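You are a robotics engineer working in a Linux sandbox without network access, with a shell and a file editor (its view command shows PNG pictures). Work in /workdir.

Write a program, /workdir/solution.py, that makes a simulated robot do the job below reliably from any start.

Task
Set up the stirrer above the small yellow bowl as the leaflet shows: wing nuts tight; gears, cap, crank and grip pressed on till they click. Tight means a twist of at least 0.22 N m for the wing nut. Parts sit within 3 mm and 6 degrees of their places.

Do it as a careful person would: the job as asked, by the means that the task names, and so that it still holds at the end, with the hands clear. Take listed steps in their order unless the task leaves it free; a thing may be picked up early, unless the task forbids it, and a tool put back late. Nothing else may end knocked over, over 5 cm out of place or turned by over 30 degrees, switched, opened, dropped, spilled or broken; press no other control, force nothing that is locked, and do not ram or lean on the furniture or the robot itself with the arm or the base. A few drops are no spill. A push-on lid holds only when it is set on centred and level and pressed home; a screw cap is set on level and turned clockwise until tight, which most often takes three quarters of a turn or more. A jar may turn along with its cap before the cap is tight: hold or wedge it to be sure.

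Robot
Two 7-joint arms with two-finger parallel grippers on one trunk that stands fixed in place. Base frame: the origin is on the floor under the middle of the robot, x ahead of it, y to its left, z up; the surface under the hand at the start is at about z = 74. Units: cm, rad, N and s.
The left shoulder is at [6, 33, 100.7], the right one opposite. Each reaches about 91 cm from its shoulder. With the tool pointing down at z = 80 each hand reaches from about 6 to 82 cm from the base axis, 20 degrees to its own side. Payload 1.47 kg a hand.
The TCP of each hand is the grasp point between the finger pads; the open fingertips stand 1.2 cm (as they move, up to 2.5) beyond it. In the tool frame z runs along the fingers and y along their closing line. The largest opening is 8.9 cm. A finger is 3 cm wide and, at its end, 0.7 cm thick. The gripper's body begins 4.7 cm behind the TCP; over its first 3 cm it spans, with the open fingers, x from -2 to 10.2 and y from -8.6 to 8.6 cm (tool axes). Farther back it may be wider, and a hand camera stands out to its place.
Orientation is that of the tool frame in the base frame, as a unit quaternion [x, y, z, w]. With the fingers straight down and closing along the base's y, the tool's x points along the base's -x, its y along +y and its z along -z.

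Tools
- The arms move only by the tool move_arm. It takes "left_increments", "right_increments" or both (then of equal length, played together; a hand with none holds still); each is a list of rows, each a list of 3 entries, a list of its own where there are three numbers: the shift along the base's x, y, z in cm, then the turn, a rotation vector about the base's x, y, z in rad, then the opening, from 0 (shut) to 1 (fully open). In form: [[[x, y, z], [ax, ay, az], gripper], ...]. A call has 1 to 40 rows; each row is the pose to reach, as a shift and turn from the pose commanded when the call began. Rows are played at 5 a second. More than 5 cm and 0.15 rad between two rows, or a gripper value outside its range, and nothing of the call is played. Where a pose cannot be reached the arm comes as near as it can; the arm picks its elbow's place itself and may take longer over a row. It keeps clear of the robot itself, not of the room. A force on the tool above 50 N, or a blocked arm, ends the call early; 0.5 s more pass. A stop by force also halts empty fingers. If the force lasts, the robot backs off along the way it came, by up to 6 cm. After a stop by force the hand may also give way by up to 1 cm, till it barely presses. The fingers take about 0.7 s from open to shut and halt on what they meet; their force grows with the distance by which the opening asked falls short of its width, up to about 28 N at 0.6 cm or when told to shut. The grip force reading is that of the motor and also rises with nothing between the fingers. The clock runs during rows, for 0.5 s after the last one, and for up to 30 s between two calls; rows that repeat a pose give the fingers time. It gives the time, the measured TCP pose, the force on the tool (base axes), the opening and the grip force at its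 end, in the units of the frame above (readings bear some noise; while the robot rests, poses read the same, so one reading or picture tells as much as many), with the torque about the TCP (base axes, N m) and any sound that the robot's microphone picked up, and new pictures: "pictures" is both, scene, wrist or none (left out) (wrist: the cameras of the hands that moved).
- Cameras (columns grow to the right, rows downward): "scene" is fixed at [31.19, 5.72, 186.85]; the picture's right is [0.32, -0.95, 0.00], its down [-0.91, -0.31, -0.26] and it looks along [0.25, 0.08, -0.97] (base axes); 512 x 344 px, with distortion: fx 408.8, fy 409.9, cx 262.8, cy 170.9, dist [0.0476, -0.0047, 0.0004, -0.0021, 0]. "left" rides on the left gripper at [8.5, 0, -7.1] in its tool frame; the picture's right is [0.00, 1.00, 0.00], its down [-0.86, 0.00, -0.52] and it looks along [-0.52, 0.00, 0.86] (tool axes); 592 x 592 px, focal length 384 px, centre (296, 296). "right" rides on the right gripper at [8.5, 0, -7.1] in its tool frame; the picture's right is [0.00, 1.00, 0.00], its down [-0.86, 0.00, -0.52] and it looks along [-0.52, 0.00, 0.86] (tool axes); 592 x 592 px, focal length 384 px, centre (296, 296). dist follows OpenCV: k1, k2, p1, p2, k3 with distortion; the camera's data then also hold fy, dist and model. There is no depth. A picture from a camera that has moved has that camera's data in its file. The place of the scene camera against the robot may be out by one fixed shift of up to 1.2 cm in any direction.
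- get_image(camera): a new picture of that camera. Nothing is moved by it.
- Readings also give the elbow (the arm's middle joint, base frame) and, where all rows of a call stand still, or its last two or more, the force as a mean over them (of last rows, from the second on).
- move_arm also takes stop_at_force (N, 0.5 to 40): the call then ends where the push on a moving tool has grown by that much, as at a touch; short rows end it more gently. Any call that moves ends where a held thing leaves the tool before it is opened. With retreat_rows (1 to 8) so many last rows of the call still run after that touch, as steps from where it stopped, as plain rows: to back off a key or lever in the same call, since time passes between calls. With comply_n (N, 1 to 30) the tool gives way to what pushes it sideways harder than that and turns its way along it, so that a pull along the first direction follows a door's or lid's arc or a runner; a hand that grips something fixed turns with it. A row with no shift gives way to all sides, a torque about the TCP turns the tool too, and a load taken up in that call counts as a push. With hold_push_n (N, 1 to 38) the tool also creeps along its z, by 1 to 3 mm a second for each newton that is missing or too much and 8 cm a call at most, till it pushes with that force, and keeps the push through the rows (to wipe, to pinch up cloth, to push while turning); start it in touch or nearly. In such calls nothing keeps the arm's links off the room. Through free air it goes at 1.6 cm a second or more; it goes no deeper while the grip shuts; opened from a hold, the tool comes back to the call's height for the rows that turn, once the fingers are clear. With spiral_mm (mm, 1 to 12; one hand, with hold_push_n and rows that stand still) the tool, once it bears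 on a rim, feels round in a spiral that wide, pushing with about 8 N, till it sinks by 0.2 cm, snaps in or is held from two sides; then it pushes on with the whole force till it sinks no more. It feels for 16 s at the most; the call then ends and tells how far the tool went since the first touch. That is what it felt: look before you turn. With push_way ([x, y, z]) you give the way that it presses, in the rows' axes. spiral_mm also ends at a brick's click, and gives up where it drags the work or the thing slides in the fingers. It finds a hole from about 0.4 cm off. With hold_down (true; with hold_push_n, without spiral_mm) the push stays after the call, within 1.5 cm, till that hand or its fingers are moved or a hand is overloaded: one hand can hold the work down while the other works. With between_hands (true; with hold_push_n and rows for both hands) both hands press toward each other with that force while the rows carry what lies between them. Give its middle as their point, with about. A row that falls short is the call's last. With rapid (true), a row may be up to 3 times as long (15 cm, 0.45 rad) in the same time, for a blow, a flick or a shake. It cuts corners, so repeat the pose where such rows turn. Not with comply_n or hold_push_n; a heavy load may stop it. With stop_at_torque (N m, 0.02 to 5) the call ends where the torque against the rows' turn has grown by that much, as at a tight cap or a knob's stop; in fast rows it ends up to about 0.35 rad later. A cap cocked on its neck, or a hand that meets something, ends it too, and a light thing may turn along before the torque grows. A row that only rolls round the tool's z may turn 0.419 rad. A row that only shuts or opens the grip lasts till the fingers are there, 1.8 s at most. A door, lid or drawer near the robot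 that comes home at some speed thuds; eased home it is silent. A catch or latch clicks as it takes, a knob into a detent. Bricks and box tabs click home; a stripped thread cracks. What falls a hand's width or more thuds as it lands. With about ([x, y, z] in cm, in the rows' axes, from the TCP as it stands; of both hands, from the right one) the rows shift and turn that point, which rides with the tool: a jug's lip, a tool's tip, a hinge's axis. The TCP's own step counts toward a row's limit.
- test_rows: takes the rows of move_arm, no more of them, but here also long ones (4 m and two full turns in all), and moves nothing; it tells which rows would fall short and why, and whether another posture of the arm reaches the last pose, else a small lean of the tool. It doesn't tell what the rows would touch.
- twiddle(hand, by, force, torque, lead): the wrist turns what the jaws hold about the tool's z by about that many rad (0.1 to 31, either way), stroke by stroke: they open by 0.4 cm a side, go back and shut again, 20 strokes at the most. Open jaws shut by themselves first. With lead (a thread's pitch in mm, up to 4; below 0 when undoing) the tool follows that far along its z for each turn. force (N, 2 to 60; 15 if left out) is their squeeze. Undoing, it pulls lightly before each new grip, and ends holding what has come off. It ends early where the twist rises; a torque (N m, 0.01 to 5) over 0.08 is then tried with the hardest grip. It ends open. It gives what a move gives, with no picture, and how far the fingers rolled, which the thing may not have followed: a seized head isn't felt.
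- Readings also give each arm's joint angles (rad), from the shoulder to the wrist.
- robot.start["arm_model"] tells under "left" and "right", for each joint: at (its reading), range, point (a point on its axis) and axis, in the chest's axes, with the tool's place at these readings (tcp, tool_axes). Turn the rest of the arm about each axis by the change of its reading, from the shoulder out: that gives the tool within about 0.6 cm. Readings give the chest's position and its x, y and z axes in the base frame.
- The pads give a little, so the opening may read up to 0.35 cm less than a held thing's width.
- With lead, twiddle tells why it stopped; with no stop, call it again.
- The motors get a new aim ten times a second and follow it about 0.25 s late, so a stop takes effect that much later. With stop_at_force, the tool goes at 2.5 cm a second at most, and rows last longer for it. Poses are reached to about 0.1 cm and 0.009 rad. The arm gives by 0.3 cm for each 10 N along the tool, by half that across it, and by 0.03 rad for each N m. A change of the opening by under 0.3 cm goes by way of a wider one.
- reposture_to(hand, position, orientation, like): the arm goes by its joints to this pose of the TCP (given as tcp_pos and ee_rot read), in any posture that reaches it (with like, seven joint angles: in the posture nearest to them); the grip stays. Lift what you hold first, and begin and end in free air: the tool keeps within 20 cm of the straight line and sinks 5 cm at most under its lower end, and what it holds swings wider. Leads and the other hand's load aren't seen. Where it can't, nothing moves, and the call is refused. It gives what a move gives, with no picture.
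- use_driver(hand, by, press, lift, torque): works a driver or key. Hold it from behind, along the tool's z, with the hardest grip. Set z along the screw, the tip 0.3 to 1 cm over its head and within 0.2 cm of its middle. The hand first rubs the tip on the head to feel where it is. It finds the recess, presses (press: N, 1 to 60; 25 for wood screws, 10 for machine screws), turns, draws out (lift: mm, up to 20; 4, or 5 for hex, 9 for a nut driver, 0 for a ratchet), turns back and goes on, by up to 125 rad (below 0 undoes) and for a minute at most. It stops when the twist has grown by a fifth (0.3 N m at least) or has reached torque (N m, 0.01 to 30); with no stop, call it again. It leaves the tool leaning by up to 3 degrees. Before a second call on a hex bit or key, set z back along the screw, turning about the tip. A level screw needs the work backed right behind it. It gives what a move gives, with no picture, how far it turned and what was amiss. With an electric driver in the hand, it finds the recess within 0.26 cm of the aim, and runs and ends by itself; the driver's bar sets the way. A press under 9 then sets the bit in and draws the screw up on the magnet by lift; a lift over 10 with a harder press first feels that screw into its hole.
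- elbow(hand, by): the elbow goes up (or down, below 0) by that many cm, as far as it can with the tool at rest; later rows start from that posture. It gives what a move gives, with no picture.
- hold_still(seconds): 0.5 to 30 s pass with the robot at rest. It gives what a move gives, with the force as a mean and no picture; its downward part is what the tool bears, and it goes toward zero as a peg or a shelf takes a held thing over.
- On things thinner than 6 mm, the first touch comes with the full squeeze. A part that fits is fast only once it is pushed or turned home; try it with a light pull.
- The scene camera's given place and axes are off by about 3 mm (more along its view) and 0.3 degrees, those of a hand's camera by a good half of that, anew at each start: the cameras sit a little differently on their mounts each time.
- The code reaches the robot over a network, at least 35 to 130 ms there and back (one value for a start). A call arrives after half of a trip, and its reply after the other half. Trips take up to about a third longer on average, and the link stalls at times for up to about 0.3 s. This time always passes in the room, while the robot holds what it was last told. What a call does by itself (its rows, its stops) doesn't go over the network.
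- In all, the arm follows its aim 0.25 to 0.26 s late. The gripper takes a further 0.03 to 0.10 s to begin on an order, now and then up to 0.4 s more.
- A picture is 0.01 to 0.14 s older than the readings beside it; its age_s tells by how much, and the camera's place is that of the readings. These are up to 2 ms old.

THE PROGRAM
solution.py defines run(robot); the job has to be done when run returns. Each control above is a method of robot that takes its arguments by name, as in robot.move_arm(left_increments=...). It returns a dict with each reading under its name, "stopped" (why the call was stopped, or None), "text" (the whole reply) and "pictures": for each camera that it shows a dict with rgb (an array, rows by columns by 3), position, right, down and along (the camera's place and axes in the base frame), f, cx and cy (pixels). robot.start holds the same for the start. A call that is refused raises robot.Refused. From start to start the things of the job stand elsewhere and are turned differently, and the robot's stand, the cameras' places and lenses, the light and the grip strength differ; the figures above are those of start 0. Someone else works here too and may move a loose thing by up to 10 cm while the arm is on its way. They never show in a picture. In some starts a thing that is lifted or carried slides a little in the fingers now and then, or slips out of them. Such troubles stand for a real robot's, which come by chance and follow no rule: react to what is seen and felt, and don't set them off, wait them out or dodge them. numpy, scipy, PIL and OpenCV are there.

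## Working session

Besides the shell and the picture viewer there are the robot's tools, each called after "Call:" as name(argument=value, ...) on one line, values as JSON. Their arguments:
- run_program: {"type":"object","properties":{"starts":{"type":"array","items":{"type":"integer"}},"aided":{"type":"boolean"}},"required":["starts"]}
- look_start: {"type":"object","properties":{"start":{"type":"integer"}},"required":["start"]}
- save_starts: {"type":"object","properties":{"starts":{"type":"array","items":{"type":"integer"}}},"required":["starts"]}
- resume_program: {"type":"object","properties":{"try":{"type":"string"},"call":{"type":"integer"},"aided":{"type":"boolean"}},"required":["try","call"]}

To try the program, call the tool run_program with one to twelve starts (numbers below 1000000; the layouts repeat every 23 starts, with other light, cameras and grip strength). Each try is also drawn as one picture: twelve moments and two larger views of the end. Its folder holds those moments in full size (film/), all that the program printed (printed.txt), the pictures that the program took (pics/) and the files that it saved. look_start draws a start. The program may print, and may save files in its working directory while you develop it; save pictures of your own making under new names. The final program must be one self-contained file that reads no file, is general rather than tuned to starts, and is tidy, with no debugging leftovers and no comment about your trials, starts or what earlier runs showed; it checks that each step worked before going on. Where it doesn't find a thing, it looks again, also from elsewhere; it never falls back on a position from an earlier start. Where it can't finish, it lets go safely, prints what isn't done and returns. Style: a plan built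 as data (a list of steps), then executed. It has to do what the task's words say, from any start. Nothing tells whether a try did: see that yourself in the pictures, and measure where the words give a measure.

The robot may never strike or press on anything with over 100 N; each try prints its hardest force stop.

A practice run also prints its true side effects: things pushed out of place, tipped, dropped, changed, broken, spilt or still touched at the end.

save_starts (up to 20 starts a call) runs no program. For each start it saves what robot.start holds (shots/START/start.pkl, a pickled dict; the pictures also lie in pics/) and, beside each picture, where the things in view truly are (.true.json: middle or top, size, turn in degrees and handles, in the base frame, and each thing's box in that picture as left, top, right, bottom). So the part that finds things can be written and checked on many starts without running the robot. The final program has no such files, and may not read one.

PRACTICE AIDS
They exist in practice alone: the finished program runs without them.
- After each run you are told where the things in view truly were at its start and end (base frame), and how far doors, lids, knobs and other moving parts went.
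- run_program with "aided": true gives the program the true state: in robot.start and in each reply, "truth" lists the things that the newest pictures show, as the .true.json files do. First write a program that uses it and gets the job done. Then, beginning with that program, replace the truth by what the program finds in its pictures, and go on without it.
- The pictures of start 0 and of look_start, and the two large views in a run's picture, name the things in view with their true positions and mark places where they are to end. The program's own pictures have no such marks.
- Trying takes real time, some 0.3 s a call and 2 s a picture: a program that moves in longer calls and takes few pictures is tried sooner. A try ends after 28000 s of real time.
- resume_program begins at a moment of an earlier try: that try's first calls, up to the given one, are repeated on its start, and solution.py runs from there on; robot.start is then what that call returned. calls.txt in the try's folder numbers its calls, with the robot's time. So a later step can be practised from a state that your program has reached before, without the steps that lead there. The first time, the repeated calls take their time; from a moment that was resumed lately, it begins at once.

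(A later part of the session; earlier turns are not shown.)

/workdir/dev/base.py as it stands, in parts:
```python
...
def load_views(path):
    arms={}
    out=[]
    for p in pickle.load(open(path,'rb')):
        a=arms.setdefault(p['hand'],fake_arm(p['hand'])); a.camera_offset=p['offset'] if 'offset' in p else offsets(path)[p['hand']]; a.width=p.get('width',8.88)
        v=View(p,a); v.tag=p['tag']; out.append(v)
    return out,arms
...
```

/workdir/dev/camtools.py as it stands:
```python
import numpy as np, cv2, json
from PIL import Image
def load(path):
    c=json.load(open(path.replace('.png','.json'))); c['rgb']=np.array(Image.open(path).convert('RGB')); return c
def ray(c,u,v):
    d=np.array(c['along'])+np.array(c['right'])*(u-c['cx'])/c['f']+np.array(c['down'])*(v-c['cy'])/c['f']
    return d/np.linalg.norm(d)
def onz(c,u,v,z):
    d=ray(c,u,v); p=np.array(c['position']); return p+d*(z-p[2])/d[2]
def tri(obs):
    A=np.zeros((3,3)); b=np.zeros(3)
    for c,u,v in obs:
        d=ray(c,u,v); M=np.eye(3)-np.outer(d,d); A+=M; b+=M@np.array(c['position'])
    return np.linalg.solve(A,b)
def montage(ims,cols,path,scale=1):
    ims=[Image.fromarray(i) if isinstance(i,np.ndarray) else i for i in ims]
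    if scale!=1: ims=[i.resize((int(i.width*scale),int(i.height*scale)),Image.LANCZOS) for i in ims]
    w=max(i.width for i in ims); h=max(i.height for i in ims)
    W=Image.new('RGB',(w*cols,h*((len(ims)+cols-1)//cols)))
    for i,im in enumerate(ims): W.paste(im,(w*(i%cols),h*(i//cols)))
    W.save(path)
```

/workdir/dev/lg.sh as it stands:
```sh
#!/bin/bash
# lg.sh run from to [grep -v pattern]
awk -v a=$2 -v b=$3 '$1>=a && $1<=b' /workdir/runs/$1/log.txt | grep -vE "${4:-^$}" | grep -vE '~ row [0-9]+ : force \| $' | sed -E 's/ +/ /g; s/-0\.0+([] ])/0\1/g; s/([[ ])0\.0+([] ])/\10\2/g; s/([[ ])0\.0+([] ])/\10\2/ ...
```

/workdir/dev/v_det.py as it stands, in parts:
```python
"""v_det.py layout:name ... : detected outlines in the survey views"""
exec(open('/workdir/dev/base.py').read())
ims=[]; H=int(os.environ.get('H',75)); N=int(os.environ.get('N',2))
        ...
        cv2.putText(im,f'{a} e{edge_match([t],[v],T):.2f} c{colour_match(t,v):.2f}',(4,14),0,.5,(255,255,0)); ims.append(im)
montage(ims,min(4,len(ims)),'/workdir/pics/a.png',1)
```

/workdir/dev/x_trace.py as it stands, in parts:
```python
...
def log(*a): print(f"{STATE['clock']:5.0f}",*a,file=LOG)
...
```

```bash
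cd /workdir; cat > dev/sum.sh <<'E'
#!/bin/bash
# sum.sh batch : troubles and the number of sinks for each step
for r in /workdir/runs/$1_*; do echo "== $(basename $r): $(awk '/== cp/{if(n!="")printf "%s ",n; n=0} / sunk /{n++} END{print n}' $r/log.txt)"; grep -E '!!|RAWX|50 N|thud' $r/log.txt | sed -E 's/ +/ /g; s/the //g' | cut -c1-90 | awk '{k=$0; sub(/^ ?[0-9]+ /,"",k); if(k!=p) printf "%s;", $0; p=k} END{if(NR)print ""}'; done
E
chmod +x dev/sum.sh; dev/sum.sh 021; grep -h RAW runs/021_start27/log.txt; dev/lg.sh 021_start27 150 330 'stirrer .[0-9]|T (short|long|small|stirrer ba)' | head -50
```

```text
== 021_start27: 2 3 0
 148 !! fingers missed pillar; 180 !! pillar is not where it was; 212 !! fingers missed pillar; 225 !! pillar is not where it was; 258 !! fingers missed pillar; 262 !! pillar is not where it was; 318 !! fingers missed pillar; 318 !! there is no way to take pillar;
== 021_start30: 2 9 8 3 4 3 5 9 1 1 2 3 3 7 2 3 3
== 021_start31: 2 9 3 3 3 24 3 9 5 4 2 2 3 4 2 7 3
== 021_start33: 2 3 6 6 3 3 9 49
 104 ~ row 10 : held thing left tool | heard: thud; 104 !! pillar slipped out; 253 !! fingers missed rim clamp; 498 !! bridge does not go on; 506 ~ | heard: thud, thud; 518 !! bridge is not where it was; 589 !! bridge is not home; 654 !! no bridge is in sight;
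== 021_start37: 2 4 5 8 3 3 16 7 1 1 2 2 3 3 4 5 4
== 021_start38: 2 4 5 4 3 7 3 6 1 1 2 2 14 3 6 3 3
 75 !! bowl slipped out; 288 !! fingers missed spacer;
== 021_start39: 2 9 8 3 21 7 17 10 1 1 2 2 3 3 5 6 3
== 021_start42: 2 5 8 3 3 7 11 10 1 3 2 2 13 3 3 3 3
 280 !! spacer slipped out; 738 ~ row 7 : held thing left tool | heard: thud; 738 !! red beater slipped out;
154 hover pillar d[.12 .14 0][0 0 .1] edge .41 col .75 #10
159 closed pillar w 0 F[.3 -.1 0]
169 search 20 
169 !! the fingers missed the pillar
169 route 1.7 pillar left True hold 1 cost .56 steep .57 open 4.2 at [63.0 71.2 75.1]
174 hover pillar d[.03 .08 0][0 0 .7] edge .21 col .01 #11
180 search 20 
180 !! the pillar is not where it was
180 route 1.8 pillar left True hold 1 cost .58 steep .57 open 4.2 at [55.9 71.9 75.1]
185 hover pillar d[-.24 -.01 0][0 0 .5] edge .24 col .03 #12
190 search 20 
190 !! the pillar is not where it was
190 route 2.1 pillar left True hold 0 cost .26 steep .32 open 4.2 at [56.3 71.9 75.1]
198 hover pillar d[.11 -.21 0][0 0 -.1] edge .44 col .83 #13
203 closed pillar w .01 F[-.1 -.1 -.1]
212 search 20 
212 !! the fingers missed the pillar
212 route 2.4 pillar left True hold 1 cost 1.26 steep .57 open 4.2 at [57.7 71.8 75.1]
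217 hover pillar d[.14 .01 0][0 0 -.1] edge .25 col .02 #14
225 search 20 
225 !! the pillar is not where it was
225 route 2.0 pillar left True hold 1 cost 1.50 steep .97 open 4.2 at [60.8 71.4 75.1]
232 hover pillar d[.03 -.11 0][0 0 -.2] edge .34 col .22 #15
237 search 20 
237 !! the pillar is not where it was
237 route 1.7 pillar left True hold 1 cost .56 steep .57 open 4.2 at [65.1 71.8 75.1]
243 hover pillar d[-.52 -.08 0][0 0 .3] edge .36 col .69 #16
248 closed pillar w .01 F[-.2 .1 .2]
258 search 20 
258 !! the fingers missed the pillar
258 route 1.7 pillar left True hold 1 cost .56 steep .57 open 4.2 at [67.0 71.7 75.1]
262 hover pillar d[-.47 -.03 0][0 0 -.2] edge .22 col .01 #17
262 search 20 
262 !! the pillar is not where it was
278 search 20 
278 route 2.1 pillar left True hold 0 cost .21 steep .32 open 4.2 at [18.3 -2.3 75.1]
286 hover pillar d[.09 .03 0][0 0 -.1] edge .31 col 0 #18
292 search 20 
292 !! the pillar is not where it was
292 route 2.0 pillar right True hold 0 cost .20 steep .32 open 4.2 at [18.3 -4.9 75.1]
304 hover pillar d[-.04 -.08 0][0 0 .5] edge .31 col .77 #19
309 closed pillar w .01 F[0 .4 -.2]
318 search 20 
318 !! the fingers missed the pillar
318 !! there is no way to take the pillar
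318 !! there is no way to take the pillar
318 !! there is no way to take the pillar
318 !! there is no way to take the pillar
318 !! there is no way to take the pillar
```

```bash
cd /workdir; dev/lg.sh 021_start27 0 154 'stirrer .[0-9]|T (short|long|small|stirrer ba)|sunk|carrier' | cut -c1-200| tail -22; cat dev/v_det.py | head -20; cat > dev/v_views.py <<'E'
"""v_views.py scale file.pkl... : the raw views"""
exec(open('/workdir/dev/base.py').read())
sc=float(sys.argv[1]); ims=[]
for p in sys.argv[2:]:
    p,*ks=p.split(':')
    for k,v in enumerate(load_views('/workdir/runs/'+p)[0]):
        if ks and str(k) not in ks: continue
        im=cv2.resize(v.rgb.astype(np.uint8),None,fx=sc,fy=sc,interpolation=cv2.INTER_AREA); cv2.putText(im,f'{p[-12:]} {k}',(4,14),0,.45,(255,255,0)); ims.append(im)
montage(ims,max(1,min(len(ims),1600//ims[0].shape[1])),'/workdir/pics/a.png',1)
E
python dev/v_views.py 0.54 021_start27/views.pkl
```

```text
78 stirrer .60 276 [-.08 -.04 0. 0. ]
80 above bowl d[.07 .09 0][.1 -.1 .1] w 1.29 F[.6 -.4 -.9]
88 stirrer .55 325 [ 0. .03 0. -0. ]
88 mounted bowl d[-.21 .02 -.04][-.1 .2 0] edge .66 #4
88 == cp01 call 39 left pillar
88 route .4 pillar right True hold 0 cost .14 steep .20 open 4.2 at [36.0 -30.2 74.0]
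96 hover pillar d[-.02 .03 0][0 0 0] edge .84 col .77 #5
101 closed pillar w 2.13 F[.2 .1 .1]
101 anchor pillar d[-.02 -.04 0][0 0 0] edge .87 col .90 #6
108 held pillar d[-.04 .04 -.04][0 0 0] edge .68 col .89 #7
108 stirrer .58 181 [-.09 .04 -0. -.01]
110 above pillar d[-.06 .05 .03][.2 .3 .2] w 2.13 F[-.1 .5 .2]
124 stirrer .55 277 [ .1 .05 -0. .01]
124 mounted pillar d[-.02 -.04 -.01][.2 -.1 0] edge .68 col .64 #8
124 == cp02 call 58 right pillar
124 route 1.8 pillar left True hold 1 cost 1.05 steep .77 open 4.2 at [55.6 70.6 75.1]
133 hover pillar d[-1.03 .51 0][0 0 -.3] edge .39 col .67 #9
138 closed pillar w .03 F[.1 -.2 0]
148 search 20 
148 !! the fingers missed the pillar
148 route 1.7 pillar left True hold 1 cost .54 steep .57 open 4.2 at [59.4 71.1 75.1]
154 hover pillar d[.12 .14 0][0 0 .1] edge .41 col .75 #10
"""v_det.py layout:name ... : detected outlines in the survey views"""
exec(open('/workdir/dev/base.py').read())
ims=[]; H=int(os.environ.get('H',75)); N=int(os.environ.get('N',2))
for a in sys.argv[1:]:
    i,name=a.split(':'); V,A=survey(int(i)); V=[v for v in V if v.tag=='s']; T=[Thing(SH[n],p) for n,p in pickle.load(open(f'/workdir/pics/det{i}.pkl','rb'))]
    fit([],V,(),(16,12,8,5,3,2),arms=list(A.values())); P=[t.pose for t in T]; fit(T,V,T,(4,3,2),arms=list(A.values()))
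    for t in [t for t in T if t.shape.name.startswith(name)]:
      for v in sorted(showing(t,V,T),key=lambda v:np.linalg.norm(v.pose[:3,3]-t.heart))[:N]:
        c=v.project(apply(t.pose,t.shape.points.mean(0))).astype(int).clip(H,591-H); sc=380/(2*H)
        im=cv2.resize(v.rgb[c[1]-H:c[1]+H,c[0]-H:c[0]+H].astype(np.uint8),(380,380),interpolation=cv2.INTER_CUBIC)
        for u,w in (v.project(outline(t,v,T)[0])-c+H+.5)*sc-.5: cv2.circle(im,(int(round(u)),int(round(w))),1,(0,255,0),-1)
        cv2.putText(im,f'{a} e{edge_match([t],[v],T):.2f} c{colour_match(t,v):.2f}',(4,14),0,.5,(255,255,0)); ims.append(im)
montage(ims,min(4,len(ims)),'/workdir/pics/a.png',1)
```

View /workdir/pics/a.png

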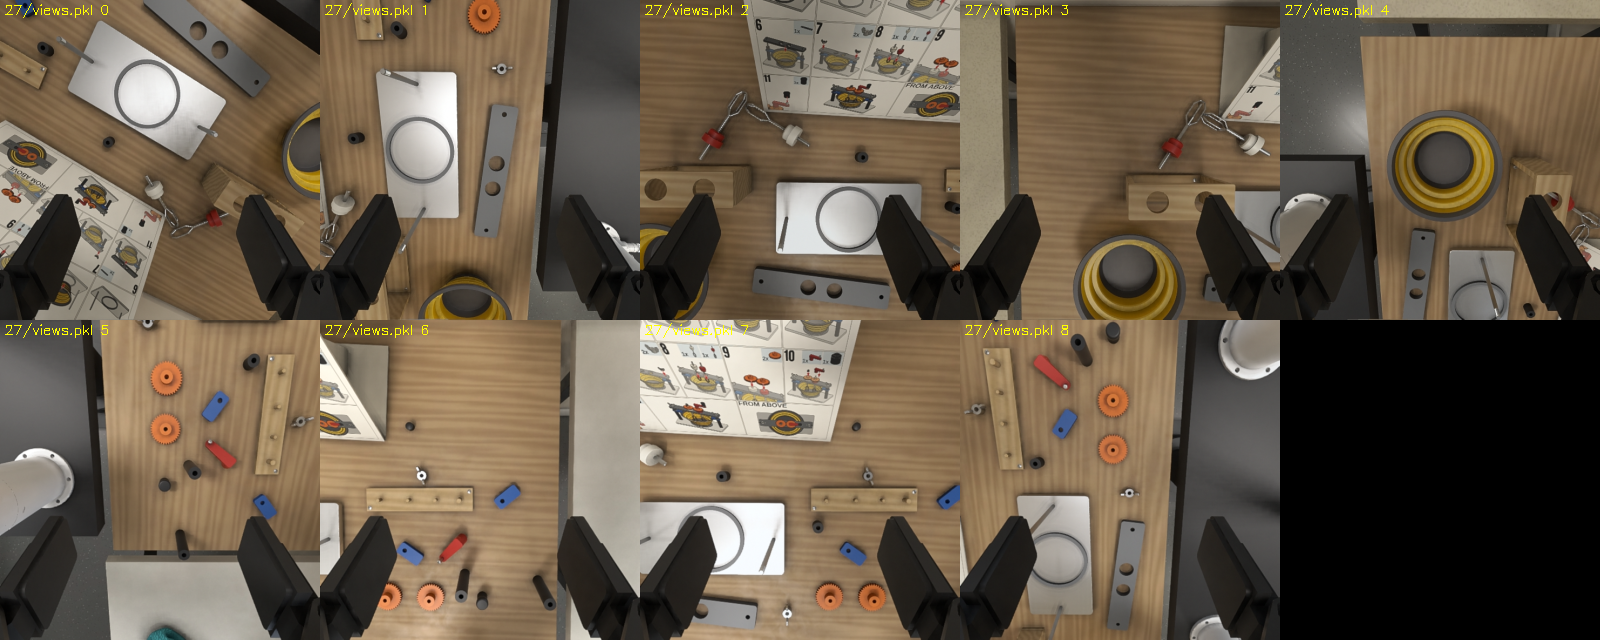

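```bash
cd /workdir; TQ=1 dev/lg.sh 021_start33 335 540 'T (short|long|small|rim)|hover|closed' | cut -c1-112 | awk 'NR<34 || !/sunk/ || NR%3==0'
```

```text
337 sunk spacer d[.04 .05 .36][.3 -.1 .2] w 2.22 F[.2 -.2 .6] T[.01 -.03 .01]
340 sunk spacer d[-.13 .01 .05][-.1 .3 -.3] w 2.22 F[-.5 2.1 .1] T[.02 .02 0]
342 sunk spacer d[-.03 -.06 .43][0 -.4 .1] w 2.22 F[.1 .4 .3] T[.01 .01 -.01]
344 sunk spacer d[-.07 .03 .42][-.2 .4 -.1] w 2.22 F[-4.0 -.4 .9] T[.01 .10 .01]
347 sunk spacer d[.03 .07 .41][.2 -.3 -.3] w 2.22 F[-2.4 1.7 -.6] T[.04 .04 -.05]
350 sunk spacer d[.11 -.01 .43][-.1 .2 -.2] w 2.22 F[-.5 1.6 -.2] T[.03 -.01 -.01]
353 sunk spacer d[.01 .02 -.05][.1 -.3 .2] w 2.22 F[.2 -.2 -.6] T[-.01 -.03 .01]
355 sunk spacer d[.02 -.05 .05][-.1 -.1 .3] w 2.22 F[2.2 1.5 1.5] T[.02 -.03 .04]
358 T stirrer base [50.4, 17.1, 81.7] -86.0 0
358 stirrer .56 198 [ .02 -.05 -0. -0. ]
358 mounted spacer d[-.03 .01 -.01][0 -.1 0] edge .69 col .79 #31
358 carrier tips d[.02 .05 0][0 0 0] edge .54 #31
358 == cp07 call 219 bridge
358 route .7 bridge left True hold 4 cost .60 steep .20 open 7.2 at [36.3 17.9 74.0]
373 T stirrer bridge [36.2, 17.9, 74.6] -89.0 0
373 anchor bridge d[.02 .02 0][0 0 0] edge .72 #33
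380 T stirrer bridge [50.6, 20.5, 88.9] -86.0 41
380 held bridge d[-.01 .01 -.01][0 0 0] edge .10 #34
380 stirrer .25 297 [-.02 -.07 0. -0. ]
380 carrier tips d[-.01 -.01 0][0 0 0] edge .58 #34
384 above bridge d[.05 .14 -.03][-.1 0 .1] w 5.20 F[1.7 14.7 6.8] T[.46 -.30 .26]
385 sunk bridge d[.09 .17 .68][-.1 .1 .1] w 5.20 F[-1.0 2.6 1.2] T[.03 .07 -.10]
387 sunk bridge d[-.01 .08 .76][.1 .1 -.3] w 5.20 F[-1.2 2.7 .6] T[.16 .04 -.05]
390 sunk bridge d[-.02 .09 .87][.2 -.1 .2] w 5.20 F[-.4 2.6 .2] T[.12 0 -.01]
392 sunk bridge d[.14 -.02 1.04][-.1 -.1 -.2] w 5.20 F[0 2.3 -.5] T[.16 -.10 .10]
394 sunk bridge d[.02 -.03 .76][-.4 .6 -.5] w 5.20 F[-.6 1.5 -.4] T[.14 .04 -.04]
397 sunk bridge d[.02 -.07 .58][.2 -.4 .3] w 5.20 F[-1.0 1.7 -1.0] T[.04 -.04 .06]
400 sunk bridge d[.03 .10 .20][-.1 -.1 -.1] w 5.20 F[-.8 1.9 .1] T[.02 .08 -.07]
403 sunk bridge d[-.05 .17 .29][.2 .1 -.3] w 5.20 F[.5 1.9 .2] T[.08 .02 .04]
405 sunk bridge d[-.05 .09 .25][-.7 -.2 -.1] w 5.20 F[.8 3.3 1.4] T[-.14 -.06 -.01]
408 sunk bridge d[-.02 .26 .16][.5 .1 .2] w 5.20 F[-.3 1.9 -1.6] T[.06 .06 0]
411 sunk bridge d[-.04 -.08 .17][-.3 .2 -.3] w 5.20 F[-.5 .2 3.2] T[-.06 -.05 -.03]
413 sunk bridge d[-.08 .35 .20][.3 .3 -.2] w 5.20 F[-.8 1.6 -.4] T[.11 .01 .01]
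420 sunk bridge d[-.02 -.08 .18][-.3 -.6 -.3] w 5.20 F[.7 -.6 2.1] T[-.18 -.01 -.03]
428 sunk bridge d[.04 .10 .21][0 -.1 0] w 5.20 F[1.6 3.7 2.8] T[.09 -.13 .05]
437 T stirrer base [50.4, 15.6, 81.7] -86.0 0
437 T stirrer bridge [50.4, 13.9, 90.7] 95.0 29
437 held bridge d[0 -.01 -.02][0 0 0] edge .07 #35
437 stirrer .29 369 [ .05 -1.43 0. -0. ]
439 T stirrer bridge [50.4, 12.4, 90.8] 95.0 28
439 held bridge d[0 .01 0][0 0 0] edge .13 #36
439 stirrer .31 343 [ .04 .01 0. -0. ]
439 carrier tips d[.01 -.08 0][0 0 0] edge .60 #36
443 above bridge d[.04 -.03 -.10][0 -.1 .3] w 5.20 F[-.8 -2.7 0] T[-.05 .09 .29]
449 sunk bridge d[.15 -.14 .13][0 0 0] w 5.20 F[-.3 -3.5 .3] T[.10 .11 .13]
456 sunk bridge d[-.01 -.01 .47][.3 -.2 .2] w 5.20 F[-.2 -.5 .5] T[0 0 -.02]
464 sunk bridge d[-.03 -.05 .43][.1 -.3 .2] w 5.20 F[.4 .2 .3] T[-.03 -.01 -.04]
471 sunk bridge d[-.07 .03 .46][.2 0 .1] w 5.20 F[1.1 .8 .2] T[.04 .02 -.04]
479 sunk bridge d[.04 -.12 .45][.2 -.1 0] w 5.20 F[-.9 -1.1 -.2] T[-.10 .02 -.06]
486 sunk bridge d[.05 -.01 .51][.1 0 .1] w 5.20 F[-.5 .8 -.6] T[0 .01 -.02]
494 sunk bridge d[-.03 -.08 .43][0 -.1 .1] w 5.20 F[.2 .4 .8] T[-.05 -.04 -.02]
498 !! the bridge does not go on
506 ~ | heard: thud, thud
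506 T stirrer base [41.8, 28.1, 81.7] -49.0 0
506 T stirrer bridge [40.8, 56.1, 78.3] -91.0 5
506 held bridge d[-.03 -.01 0][0 0 -.1] edge .09 #37
509 down bridge d[-.07 .08 .89][-.1 -.1 -.1] w 5.20 F[-.7 -.3 -.7] T[-.07 .03 -.01]
512 route .2 bridge left True hold 0 cost .05 steep 0 open 7.2 at [41.0 54.0 74.0]
514 T stirrer bridge [40.9, 56.3, 75.3] -90.0 4
518 search 20 
518 !! the bridge is not where it was
518 route .3 bridge left True hold 0 cost .25 steep 0 open 7.2 at [41.0 56.3 74.0]
529 search 20 
529 !! the bridge is not where it was
529 route .5 bridge left True hold 0 cost .22 steep .40 open 7.2 at [41.0 56.3 74.0]
537 search 20 
537 !! the bridge is not where it was
537 route .4 bridge left True hold 2 cost .36 steep 0 open 7.2 at [40.9 56.3 74.0]
```

```bash
cd /workdir; ls; wc -l src/*; cat dev/build.sh; cat dev/x_1.py; cat dev/x_trace.py
```

```text
dev
pics
runs
shots
solution.py
src
src_old1
src_old2
src_old3
src_old4
src_old5
start0
    12 src/00_head.py
   125 src/10_geometry.py
   199 src/20_shapes.py
   508 src/30_sight.py
   182 src/40_arm.py
   241 src/50_room.py
   173 src/60_grasps.py
   589 src/70_work.py
    22 src/80_plan.py
  2051 total
#!/bin/bash
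# build.sh [run step [last]] : dev build
cd /workdir; { cat src/*.py; if [ -n "$1" ] && [ "$1" != - ]; then echo "RESUME=('$1',$2)"; else echo "RESUME=None"; fi; echo "LAST=${3:-99}; SHORT=[$SHORT]"; cat dev/x_trace.py dev/x_1.py; } > solution.py
python -m pyflakes solution.py 2>/dev/null | head; python -c "import ast;ast.parse(open('/workdir/solution.py').read())"
def layout(robot):
    P={i:pickle.load(open(f'/workdir/dev/pos.pkl','rb'))[i] for i in range(23)}
    return min(P,key=lambda i:np.linalg.norm(np.subtract(P[i],robot.start['left_tcp_pos']+robot.start['right_tcp_pos'])))
def dev_plan(robot):
    plan=make_plan()
    if SHORT and layout(robot) in SHORT:
        plan=[s for s in plan if s.shape not in(BOWL,CLAMP,NUT)]
        for s in plan:
            if s.shape in(SPACER,BRIDGE): s.seat=shift(z=-1)@s.seat; s.depth+=1
    return plan
def run(robot):
    robot=Counted(robot); first=0
    if RESUME: w=restore(f'/workdir/runs/{RESUME[0]}/cp{RESUME[1]:02d}.pkl',robot); first=RESUME[1]; pickle.dump({a.name:a.camera_offset for a in w.arms},open('offsets.pkl','wb'))
    else: w=Worker(robot,dev_plan(robot)); w.survey(); w.mounted['base']=w.base; w.persist('clear',w.clear_site,8)
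    for k,step in list(enumerate(w.plan))[first:LAST]:
        STATE['step']=step.name; checkpoint(w,k)
        try:
            if not w.perform(step): print('not done',step.name); break
        except Exception as e:
            log('!!',traceback.format_exc()[-700:]); print(step.name,repr(e)); break
    else: w.park(w.active)
import pickle,time,re,traceback,os
LOG=open('log.txt','w',buffering=1); SHOTS=[]; STATE={'clock':0,'step':'','calls':0}
ALL={s.name:s for s in (BASE,RACK,STRIP,LEAFLET,BOWL,BRIDGE,POST)+LOOSE}
def f(v,n=2): return '['+' '.join(f'{x:.{n}f}' for x in np.ravel(v))+']'
def dd(a,b):
    d=difference(a,b); return f(d[:3])+f(np.degrees(d[3:]),1)
def log(*a): print(f"{STATE['clock']:5.0f}",*a,file=LOG)
class Counted:
    def __init__(s,r): s._r=r; s.start=r.start; s.Refused=r.Refused
    def __getattr__(s,n):
        def call(**k):
            STATE['calls']+=1; return getattr(s._r,n)(**k)
        return call
_note=Arm.note
def note(self,reply):
    _note(self,reply); STATE['clock']=reply['clock']
    STATE.setdefault('keys',set(reply)); new=set(reply)-STATE['keys']
    STATE["keys"]|=new
    extra=[l for l in reply['text'].split('\n') if not re.match(r'(clock|left_|right_|chest|stops so far|stopped in|\w+ joints allow)',l) and l.strip()]
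    st=re.sub(r'; the commanded.*|\(\w+ hand\)|stopped in ','',reply['stopped'] or '').replace('the force on the tool changed by as much as was asked','force')
    if reply['stopped'] and 'raw' not in STATE: STATE['raw']=1; log('RAW',reply['stopped'])
    if extra or st: log('      ~',st,'|',' / '.join(extra)[:200])
Arm.note=note
TRUE={}
def tell(reply):
    now={}
    for t in reply.get('truth') or []:
        if t['name'] in ('stirrer base','small folding bowl','stirrer bridge') or t['centre'][2]>76.5 and 'pillar' not in t['name']:
            key=(t['name'],tuple(t['centre']),t['yaw'],t['tilt'])
            if key not in TRUE: TRUE[key]=1; log('      T',t['name'],t['centre'],t['yaw'],t['tilt'])
_pic=Arm.picture
def pic(self):
    r=self.robot.get_image(camera=self.name); tell(r); return View(r['pictures'][self.name],self)
Arm.picture=pic
_vi=View.__init__
def vi(self,picture,arm):
    _vi(self,picture,arm); self.raw=picture
View.__init__=vi
def trace(self,tag,thing=None,view=None,before=None,pick=None,direct=None):
    route=pick
    if thing is None: return log(tag)
    if tag in('survey','search'):
        k=STATE[tag]=STATE.get(tag,0)+1
        pickle.dump([dict(v.raw,hand=v.arm.name,tag='s',width=v.width,offset=v.arm.camera_offset) for v in thing],open('views.pkl' if tag=='survey' and k==1 else f'{tag}{k}.pkl','wb'))
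        pickle.dump({a.name:a.camera_offset for a in self.arms},open('offsets.pkl','wb'))
        return log(tag,len(self.things),[dd(a.camera_error,np.eye(4)) for a in self.arms] if tag=='survey' else '')
    arm=self.active; s=f'{tag} {thing.shape.name}'
    if route: s+=f' {route.arm.name} direct={direct} hold {thing.shape.holds.index(route.hold)} cost {route.cost:.2f} steep {steepness(route.reach.pose):.2f} open {route.reach.opening:.1f} at {f(thing.pose[:3,3],1)}'
    if before is not None: s+=' d'+dd(thing.pose,before)
    if view:
        v=view; O=[t for t in self.things if np.linalg.norm(t.pose-thing.pose)>0 and not(t.shape in(thing.shape,) or t.shape.tips is thing.shape)]
        s+=f' edge {edge_match([thing],[v],O):.2f}'+(f' col {colour_match(thing,v):.2f}' if thing.shape.colour else '')
        if not hasattr(v,'number'):
            v.number=STATE['n']=STATE.get('n',0)+1; cv2.imwrite(f'v{v.number:03d}.png',v.rgb.astype(np.uint8)[...,::-1])
        s+=f' #{v.number}'
        name=thing.shape.name if thing.shape.name!='tips' else 'tips '+[n for n,x in ALL.items() if x.tips is thing.shape][0]
        SHOTS.append(dict(tag=tag,step=STATE['step'],n=v.number,shape=name,pose=thing.pose,before=before,cam={k:x for k,x in v.raw.items() if k!='rgb'},hand=v.arm.name,err=v.arm.camera_error,width=v.width,tool=arm.pose,tint=v.arm.tint,things=[(t.shape.name,t.pose) for t in self.things]))
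        pickle.dump(SHOTS,open('shots.pkl','wb'))
    elif not route: s+=f' w {arm.width:.2f} F{f(arm.force,1)} T{f(arm.torque)} j7 {arm.joints[6]:.2f}'
    log('  ',s)
Room.trace=trace
class Saver(pickle.Pickler):
    def persistent_id(s,o):
        if isinstance(o,Counted): return ('robot',)
        if isinstance(o,list) and o and isinstance(o[0],Step): return ('plan',)
        if isinstance(o,Shape): return ('shape',o.name)
        if isinstance(o,type) and o.__name__ in('Worker','Arm','Chain','Thing'): return ('class',o.__name__)
def checkpoint(w,k):
    with open(f'cp{k:02d}.pkl','wb') as o: Saver(o).dump((w,STATE['calls']))
    log(f'== cp{k:02d} call',STATE['calls'],STATE['step'])
def restore(path,robot):
    class Loader(pickle.Unpickler):
        def persistent_load(s,p): return robot if p[0]=='robot' else make_plan() if p[0]=='plan' else ALL[p[1]] if p[0]=='shape' else globals()[p[1]]
    w,STATE['calls']=Loader(open(path,'rb')).load()
    for a in w.arms:
        a.chain.roll_sense=np.sign(a.chain.axes[6]@a.chain.tool[:3,2]); a.opening=a.width; a.__dict__.setdefault('shunned',[])
    w.__dict__.setdefault('plan',make_plan()); w.__dict__.setdefault('cleared',[]); w.feet=[Thing(POST, shift(*arm.chain.points[0][:2], TABLE)) for arm in w.arms]
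    return w
Arm.trace=lambda self,d: log('        aim',f(d[:3]),f(np.degrees(d[3:]),1))

_print=print
def print(*a,**k):
    if 'not done' in str(a[0]) or len(a)>1: _print(*a,**k)
```

```bash
cd /workdir; cat src/00_head.py src/10_geometry.py src/20_shapes.py
```

```text
"""Sets up the bowl stirrer as its leaflet shows."""

import functools
import itertools
import math
from dataclasses import dataclass, field

import cv2
import numpy as np
from scipy.spatial import ConvexHull, cKDTree
from scipy.spatial.transform import Rotation

# ---------------------------------------------------------------- geometry

X, Y, Z = np.eye(3)
TABLE = 74.0


def unit(vector):
    return np.asarray(vector, float) / np.linalg.norm(vector)


def frame(position=(0, 0, 0), rotation=np.eye(3)):
    pose = np.eye(4)
    pose[:3, :3], pose[:3, 3] = rotation, position
    return pose


def shift(x=0.0, y=0.0, z=0.0):
    return frame((x, y, z))


def turn(vector):
    return frame(rotation=Rotation.from_rotvec(vector).as_matrix())


def inverse(pose):
    return np.linalg.inv(pose)


def apply(pose, points):
    return np.asarray(points) @ pose[:3, :3].T + pose[:3, 3]


def rotation_vector(pose):
    return Rotation.from_matrix(pose[:3, :3]).as_rotvec()


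def difference(new, old):
    """Shift and turn, in the base's axes, that lead from one pose to another."""
    return np.r_[new[:3, 3] - old[:3, 3], rotation_vector(new[:3, :3] @ old[:3, :3].T)]


def moved(pose, step):
    """The pose after a shift and a turn about its own origin, in the base's axes."""
    return frame(pose[:3, 3] + step[:3], turn(step[3:])[:3, :3] @ pose[:3, :3])


def yaw_of(pose):
    return math.atan2(pose[1, 0], pose[0, 0])


def wrap(angle, period=2 * np.pi):
    return (angle + period / 2) % period - period / 2


def circle(radius, z, x=0.0, y=0.0):
    angles = np.linspace(0, 2 * np.pi, 24 if radius < 2 else 60, endpoint=False)
    radius *= 1 + angles[1] ** 2 / 12
    return np.c_[x + radius * np.cos(angles), y + radius * np.sin(angles), np.full_like(angles, z)]


def rounded(x0, x1, half, corner, z):
    """Outline of a rectangle with round corners."""
    angles = np.linspace(0, np.pi / 2, 4)
    centres = [(x1 - corner, half - corner), (x0 + corner, half - corner),
               (x0 + corner, corner - half), (x1 - corner, corner - half)]
    return np.array([(x + corner * np.cos(a + k * np.pi / 2), y + corner * np.sin(a + k * np.pi / 2), z)
                     for k, (x, y) in enumerate(centres) for a in angles])


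def corners(xs, ys, zs):
    return np.array(list(itertools.product(xs, ys, zs)), float)


class Solid:
    """The convex hull of some points."""

    def __init__(self, *groups):
        points = np.vstack(groups)
        hull = ConvexHull(points)
        self.points = points[hull.vertices]
        self.faces = points[hull.simplices]
        self.planes = np.unique(hull.equations.round(5), axis=0)
        self.centre = (points.min(0) + points.max(0)) / 2
        self.radius = np.linalg.norm(points - self.centre, axis=1).max()

    def distance(self, points):
        return (points @ self.planes[:, :3].T + self.planes[:, 3]).max(-1)

    def hides(self, eye, points, margin):
        """Which of the points cannot be seen from the eye."""
        rays = points - eye
        nearest = np.clip(rays @ (self.centre - eye) / (rays ** 2).sum(1), 0, 1)[:, None] * rays + eye
        hidden = np.linalg.norm(nearest - self.centre, axis=1) < self.radius + margin
        if hidden.any():
            outside = self.planes[:, :3] @ eye + self.planes[:, 3] - margin
            rate = rays[hidden] @ self.planes[:, :3].T + 1e-9
            when = -outside / rate
            enter = np.where(rate < 0, when, 0).max(1)
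            hidden[hidden] = enter < np.minimum(np.where(rate > 0, when, 1).min(1), 1)
        return hidden

    def surface(self, spacing):
        """Points spread over the surface."""
        points = []
        for a, b, c in self.faces:
            n = int(max(np.linalg.norm([b - a, c - a, c - b], axis=1)) / spacing) + 1
            i, j = np.nonzero(np.add.outer(np.arange(n + 1), np.arange(n + 1)) <= n)
            points.append(a + np.outer(i / n, b - a) + np.outer(j / n, c - a))
        points = np.vstack(points)
        return points[np.unique((points / spacing).round(), axis=0, return_index=True)[1]]


def lathe(*profile, x=0.0):
    """A solid of revolution from pairs of radius and height."""
    return Solid(*[circle(radius, z, x) for radius, z in profile])


def slab(x0, x1, half, corner, z0, z1):
    return Solid(rounded(x0, x1, half, corner, z0), rounded(x0, x1, half, corner, z1))


def box(xs, ys, zs):
    return Solid(corners(xs, ys, zs))


# ---------------------------------------------------------------- the things

@dataclass(eq=False)
class Hold:
    """A line on a thing along which the pads can close on it: z runs up the line and y across it."""

    pose: np.ndarray
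    length: float
    width: float
    cost: float = 0.0       # from 1 on, it serves only to lay the thing over


def holds(low, high, width, x=0.0, turns=(0,), cost=0.0):
    return [Hold(shift(x, 0, low) @ turn(Z * angle), high - low, width, cost) for angle in turns]


@dataclass(eq=False)
class Shape:
    """A kind of thing, in its own frame; z is up once it is in its place."""

    name: str
    solids: list                                # convex pieces; the first `painted` bear the colour
    rims: list = field(default_factory=list)    # edges in faces that look along z, or against it if at z = 0
    colour: str = ""
    painted: int = 9
    rests: tuple = ((0, 0),)                    # pitch and roll of the ways in which it may lie
    period: float = 0.0                         # the least turn about z that shows; 0 if it is round
    count: int = 1
    wires: list = field(default_factory=list)   # pieces that take up room but are seen through
    holds: list = field(default_factory=list)
    mouth: np.ndarray = None                    # the opening through which its rims are seen, if it is hollow
    flip: np.ndarray = None                     # the move that turns it over, if it looks the same then
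    tips: "Shape" = None                        # the ends of the pins on which it takes other parts
    floor: tuple = None                         # half length, half width and height of a face on which parts may lie

    def cloud(self):
        return np.vstack([solid.surface(0.5 if solid.radius < 6 else 0.9) for solid in self.solids + self.wires])

    def points(self):
        return np.vstack([solid.points for solid in self.solids + self.wires])

    def heart(self):
        """The middle of the coloured pieces."""
        points = np.vstack([solid.points for solid in self.solids[:self.painted]])
        return (points.min(0) + points.max(0)) / 2

    def radius(self):
        return np.linalg.norm(self.points - self.heart, axis=1).max()


@dataclass(eq=False)
class Thing:
    shape: Shape
    pose: np.ndarray
    carrier: "Thing" = None                     # what it has been mounted on
    merit: float = 0.0                          # how well the pictures in which it was found showed it
    doubts: int = 0                             # how often it was found again where it had seemed not to be

    @property
    def heart(self):
        return apply(self.pose, self.shape.heart)

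    @property
    def cloud(self):
        return apply(self.pose, self.shape.cloud)


def joined(things):
    """Some things as one, in the frame of the first."""
    shape = Shape("whole", [], period=2 * np.pi)
    for thing in things:
        pose = inverse(things[0].pose) @ thing.pose
        shape.solids += [Solid(apply(pose, solid.points)) for solid in thing.shape.solids]
        shape.wires += [Solid(apply(pose, solid.points)) for solid in thing.shape.wires]
        shape.rims += [apply(pose, rim) for rim in thing.shape.rims if thing.shape.mouth is None]
    return Thing(shape, things[0].pose)


QUARTER = np.pi / 2
PLATE_TOP, ROD_TOP, ROD_SPREAD, BEATER_SPREAD, CRANK_THROW = 1.4, 15.4, 12.8, 2.8, 5.0


def pin(low, top, x=0.0):
    return lathe((0.39, low), (0.39, top - 0.1), (0.29, top), x=x)


def tips(top, *xs):
    return Shape("tips", [pin(top - 1.45, top, x) for x in xs], [circle(0.29, top, x) for x in xs])


def turned_over(height):
    return shift(z=height) @ turn(X * np.pi)


def tube(name, length, grips):
    return Shape(name, [lathe((1.08, 0), (1.08, length))], [circle(0.46, length)], "black",
                 rests=((0, 0), (QUARTER, 0)), count=2, holds=grips, flip=turned_over(length))


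def beater(colour, top):
    solids = [lathe((1.96, 0), (1.96, 1.4)), lathe((1.35, -1.4), (1.59, -1.15), (1.59, 0)),
              pin(1.4, top), lathe((0.23, -5.6), (0.23, -1.4))]
    cage = lathe((0.3, -11.1), (1.1, -10.1), (1.3, -7), (0.25, -5.6))
    grips = (holds(1.65, top, 0.78) + holds(0.25, 1.4, 3.96, cost=0.3) + holds(-0.8, 1.4, 3.96, cost=0.2)
             + holds(-5.2, -1.6, 0.55, cost=1.0))
    return Shape(colour + " beater", solids, [], colour, 2, ((1.485, 0), (0, 0)), wires=[cage], holds=grips,
                 tips=tips(top, 0))


def wing(side):
    points = [(0.7, 0.25), (1.5, 0.3), (2.1, 1.35), (2.05, 2.15), (1.35, 2.2), (0.7, 1.25)]
    return Solid([(side * x, y, z) for x, z in points for y in (-0.16, 0.16)])


BASE = Shape("base", [slab(-14.92, 14.92, 7.43, 0.75, 0, PLATE_TOP)]
             + [pin(PLATE_TOP, ROD_TOP, x) for x in (-ROD_SPREAD, ROD_SPREAD)],
             [circle(6.85, 1.8), circle(5.98, 1.8)], period=np.pi, tips=tips(ROD_TOP, -ROD_SPREAD, ROD_SPREAD),
             floor=(14.9, 7.4, PLATE_TOP))
RACK = Shape("rack", [box((-8.2, 8.2), (-2.8, 2.8), zs) for zs in ((11.3, 12.5), (0, 0.5))]
             + [box(xs, (-2.8, 2.8), (0.5, 11.3)) for xs in ((-8.2, -7.2), (7.2, 8.2))],
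             [circle(1.73, 12.5, x) for x in (-3.7, 3.7)], period=np.pi)
STRIP = Shape("peg strip", [box((-11, 11), (-2.4, 2.4), (0, 0.8))], period=np.pi,
              wires=[box((-9, 9), (-0.5, 0.5), (0.8, 3.0))], floor=(11, 2.4, 0.8))
LEAFLET = Shape("leaflet", [box((0, 19), (-21, 21), (0, 0.4)),
                            Solid(corners((0, 0.5), (-21, 21), (0.5,)), corners((15, 15.5), (-21, 21), (26.6,)))],
                period=2 * np.pi)
BOWL = Shape("bowl", [lathe((9.98, 7.5), (9.98, 8.2))], [circle(8.81, 6.95), circle(6.03, 1.83)],
             wires=[lathe((5.6, 0), (6.2, 1.8), (9.1, 7), (9.1, 7.5))], mouth=circle(8.7, 8.2), floor=(5, 5, 0.3),
             holds=[Hold(shift(0, 9.41, 7.77) @ turn(-X * 0.625) @ shift(z=-3.1) @ turn(Z * angle), 3.4, 1.25)
                    for angle in (0, np.pi)])
BOWL.cloud = np.vstack([circle(radius, z) for radius, z in (
    (2, 0.3), (4, 0.3), (5.6, 0), (6.1, 1.8), (6.8, 3.1), (7.5, 4.4), (8.2, 5.7), (8.9, 7), (8.9, 8.2), (10, 7.5), (10, 8.2))])
BRIDGE = Shape("bridge", [slab(-14.47, 14.47, 2.58, 0.57, 0, 1.2)],
               [circle(radius, 1.2, side * x) for radius, x in ((1.67, BEATER_SPREAD), (0.48, ROD_SPREAD))
                for side in (1, -1)], period=np.pi, floor=(14.4, 2.5, 1.2),
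               holds=[holds(0.2, 1.2, 5.16, x, cost=0.05 * abs(x))[0] for x in (0, 5.5, -5.5, 8.5, -8.5)])
PILLAR = tube("pillar", 8.15, holds(6.5, 8.15, 2.16) + holds(3.5, 8.15, 2.16, cost=0.1))
SPACER = tube("spacer", 2.2, holds(0.35, 2.2, 2.16))
CLAMP = Shape("rim clamp", [slab(-1.35, 4.01, 1.29, 0.47, 0, 1)], [circle(0.47, 1)], "blue",
              rests=((0, 0), (0, QUARTER)), period=2 * np.pi, count=2, flip=turned_over(1),
              holds=holds(0.22, 1, 2.58, 0.5) + holds(0.22, 1, 2.58, 0.5, (np.pi,), 0.1)
              + holds(0.22, 1, 5.36, 1.33, (QUARTER, -QUARTER), 0.3))
NUT = Shape("wing nut", [lathe((0.89, 0), (0.89, 1.2)), wing(1), wing(-1)], [circle(0.42, 1.2), circle(0.42, 0)], "grey",
            rests=((0, 0), (0, QUARTER), (0.36, QUARTER), (-0.36, QUARTER), (0, 2.2)), period=np.pi, count=2,
            holds=holds(0.3, 1.2, 1.78) + holds(0.9, 2.2, 4.2, 0, (QUARTER,), 1.0))
WHITE, RED = beater("white", 4.38), beater("red", 5.28)
GEAR = Shape("gear", [lathe((2.63, 0), (2.63, 0.82)), lathe((1.09, 0.82), (1.09, 2))],
             [circle(0.42, 2), circle(0.42, 0)], "orange", rests=((0, 0), (np.pi, 0), (2.5, 0), (QUARTER, 0)), count=2,
             holds=holds(1.0, 2, 2.18) + holds(-0.5, 0.82, 5.45, cost=1.0))
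CAP = Shape("cap", [lathe((0.78, 0), (0.78, 1.2), (0.58, 1.38))], [circle(0.42, 0)], "black",
            rests=((0, 0), (QUARTER, 0), (np.pi, 0)), holds=holds(0.25, 1.2, 1.56))
GRIP = Shape("grip", [lathe((1.08, 0), (1.08, 1.6)), lathe((1.08, 1.6), (1.23, 1.95), (1.23, 2.63), (0.98, 2.93))],
             [circle(0.42, 0)], "black", rests=((0, 0), (1.5, 0), (np.pi, 0)), holds=holds(0.9, 2.63, 2.46))
CRANK = Shape("crank", [lathe((1.09, 0), (1.09, 1.87)),
                        Solid(*[end for z in (1.87, 2.78) for end in (rounded(-1.08, 0.12, 1.05, 0.47, z),
                                                                      circle(0.8, z, CRANK_THROW))]),
                        pin(2.78, 4.33, CRANK_THROW)], [circle(0.42, 0)], "red", 2,
              ((0.36, 0.15), (0.36, -0.15), (0.06, QUARTER), (0.06, -QUARTER), (-0.25, np.pi)), 2 * np.pi,
              holds=holds(0.3, 1.87, 2.18) + holds(0.3, 1.87, 2.18, 0, (np.pi,), 0.1)
              + holds(0.2, 2.8, 6.88, 2.36, (QUARTER, -QUARTER), 0.8),
              tips=tips(4.33, CRANK_THROW))
POST = Shape("arm's foot", [lathe((7, 0), (7, 34))])
LOOSE = (GEAR, CLAMP, CRANK, RED, WHITE, PILLAR, GRIP, SPACER, CAP, NUT)

MOUNT = frame((8.5, 0, -7.12), np.array([[0, -0.856, -0.517], [1, 0, 0], [0, -0.517, 0.856]]))
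FULL_WIDTH = 8.88
FINGER_EDGES = np.array([[(1.11, 4.45, 1.09), (-1.09, 4.45, 1.08)], [(-1.51, 4.45, 0.62), (-1.51, 4.45, -2.39)],
                         [(1.59, 5.12, 0.7), (1.59, 5.12, -0.56)], [(1.49, 4.75, 1.04), (1.49, 5.14, 1.04)],
                         [(1.18, 5.52, -0.62), (1.18, 5.53, -2.69)]])


def tip_reach(width):
    """How far the fingertips stand beyond the TCP at an opening."""
    return float(np.interp(width, [0, 2.7, 4.0, 5.3, 7.1, 8.9], [2.48, 2.52, 2.42, 2.26, 1.88, 1.22]))


@functools.lru_cache(maxsize=None)
def finger_solids(width):
    tip, half = tip_reach(width), width / 2
    knuckle = corners((-1.3, 1.3), np.array([-2, 0]) + 5.75 + 0.33 * width, np.array([-1.3, 0.9]) + tip - 7.7)
    pivot = corners((-1.5, 1.5), (half + 0.3, half + 1.75), (tip - 4.9, tip - 3.5))
    parts = [corners((-1.5, 1.5), (half, half + 0.7), (tip - 1.4, tip)),
             corners((-1.5, 1.5), (half, half + 1.35), (tip - 4.2, tip - 1.3)),
             np.vstack([pivot, knuckle]),
             np.vstack([pivot, corners((-1.5, 1.5), (1.0, 2.6), (-6, -4.7))])]
    return [Solid(points * (1, side, 1)) for points in parts for side in (1, -1)]


HAND_BODY = [Solid(corners((-2.1, 2.1), (-4.6, 4.6), (-4.7,)), corners((-3.1, 3.1), (-5.4, 5.4), (-7,)),
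                   corners((-4, 4), (-5.4, 5.4), (-16,))),
             box((-6, -3), (-1.8, 1.8), (-12.8, -8.4)),
             Solid(corners((7.3, 10.6), (-1.6, 1.6), (-9.6, -6.2)), corners((3,), (-1, 1), (-13.2, -11))),
             lathe((4.7, -15), (4.7, -31))]
```

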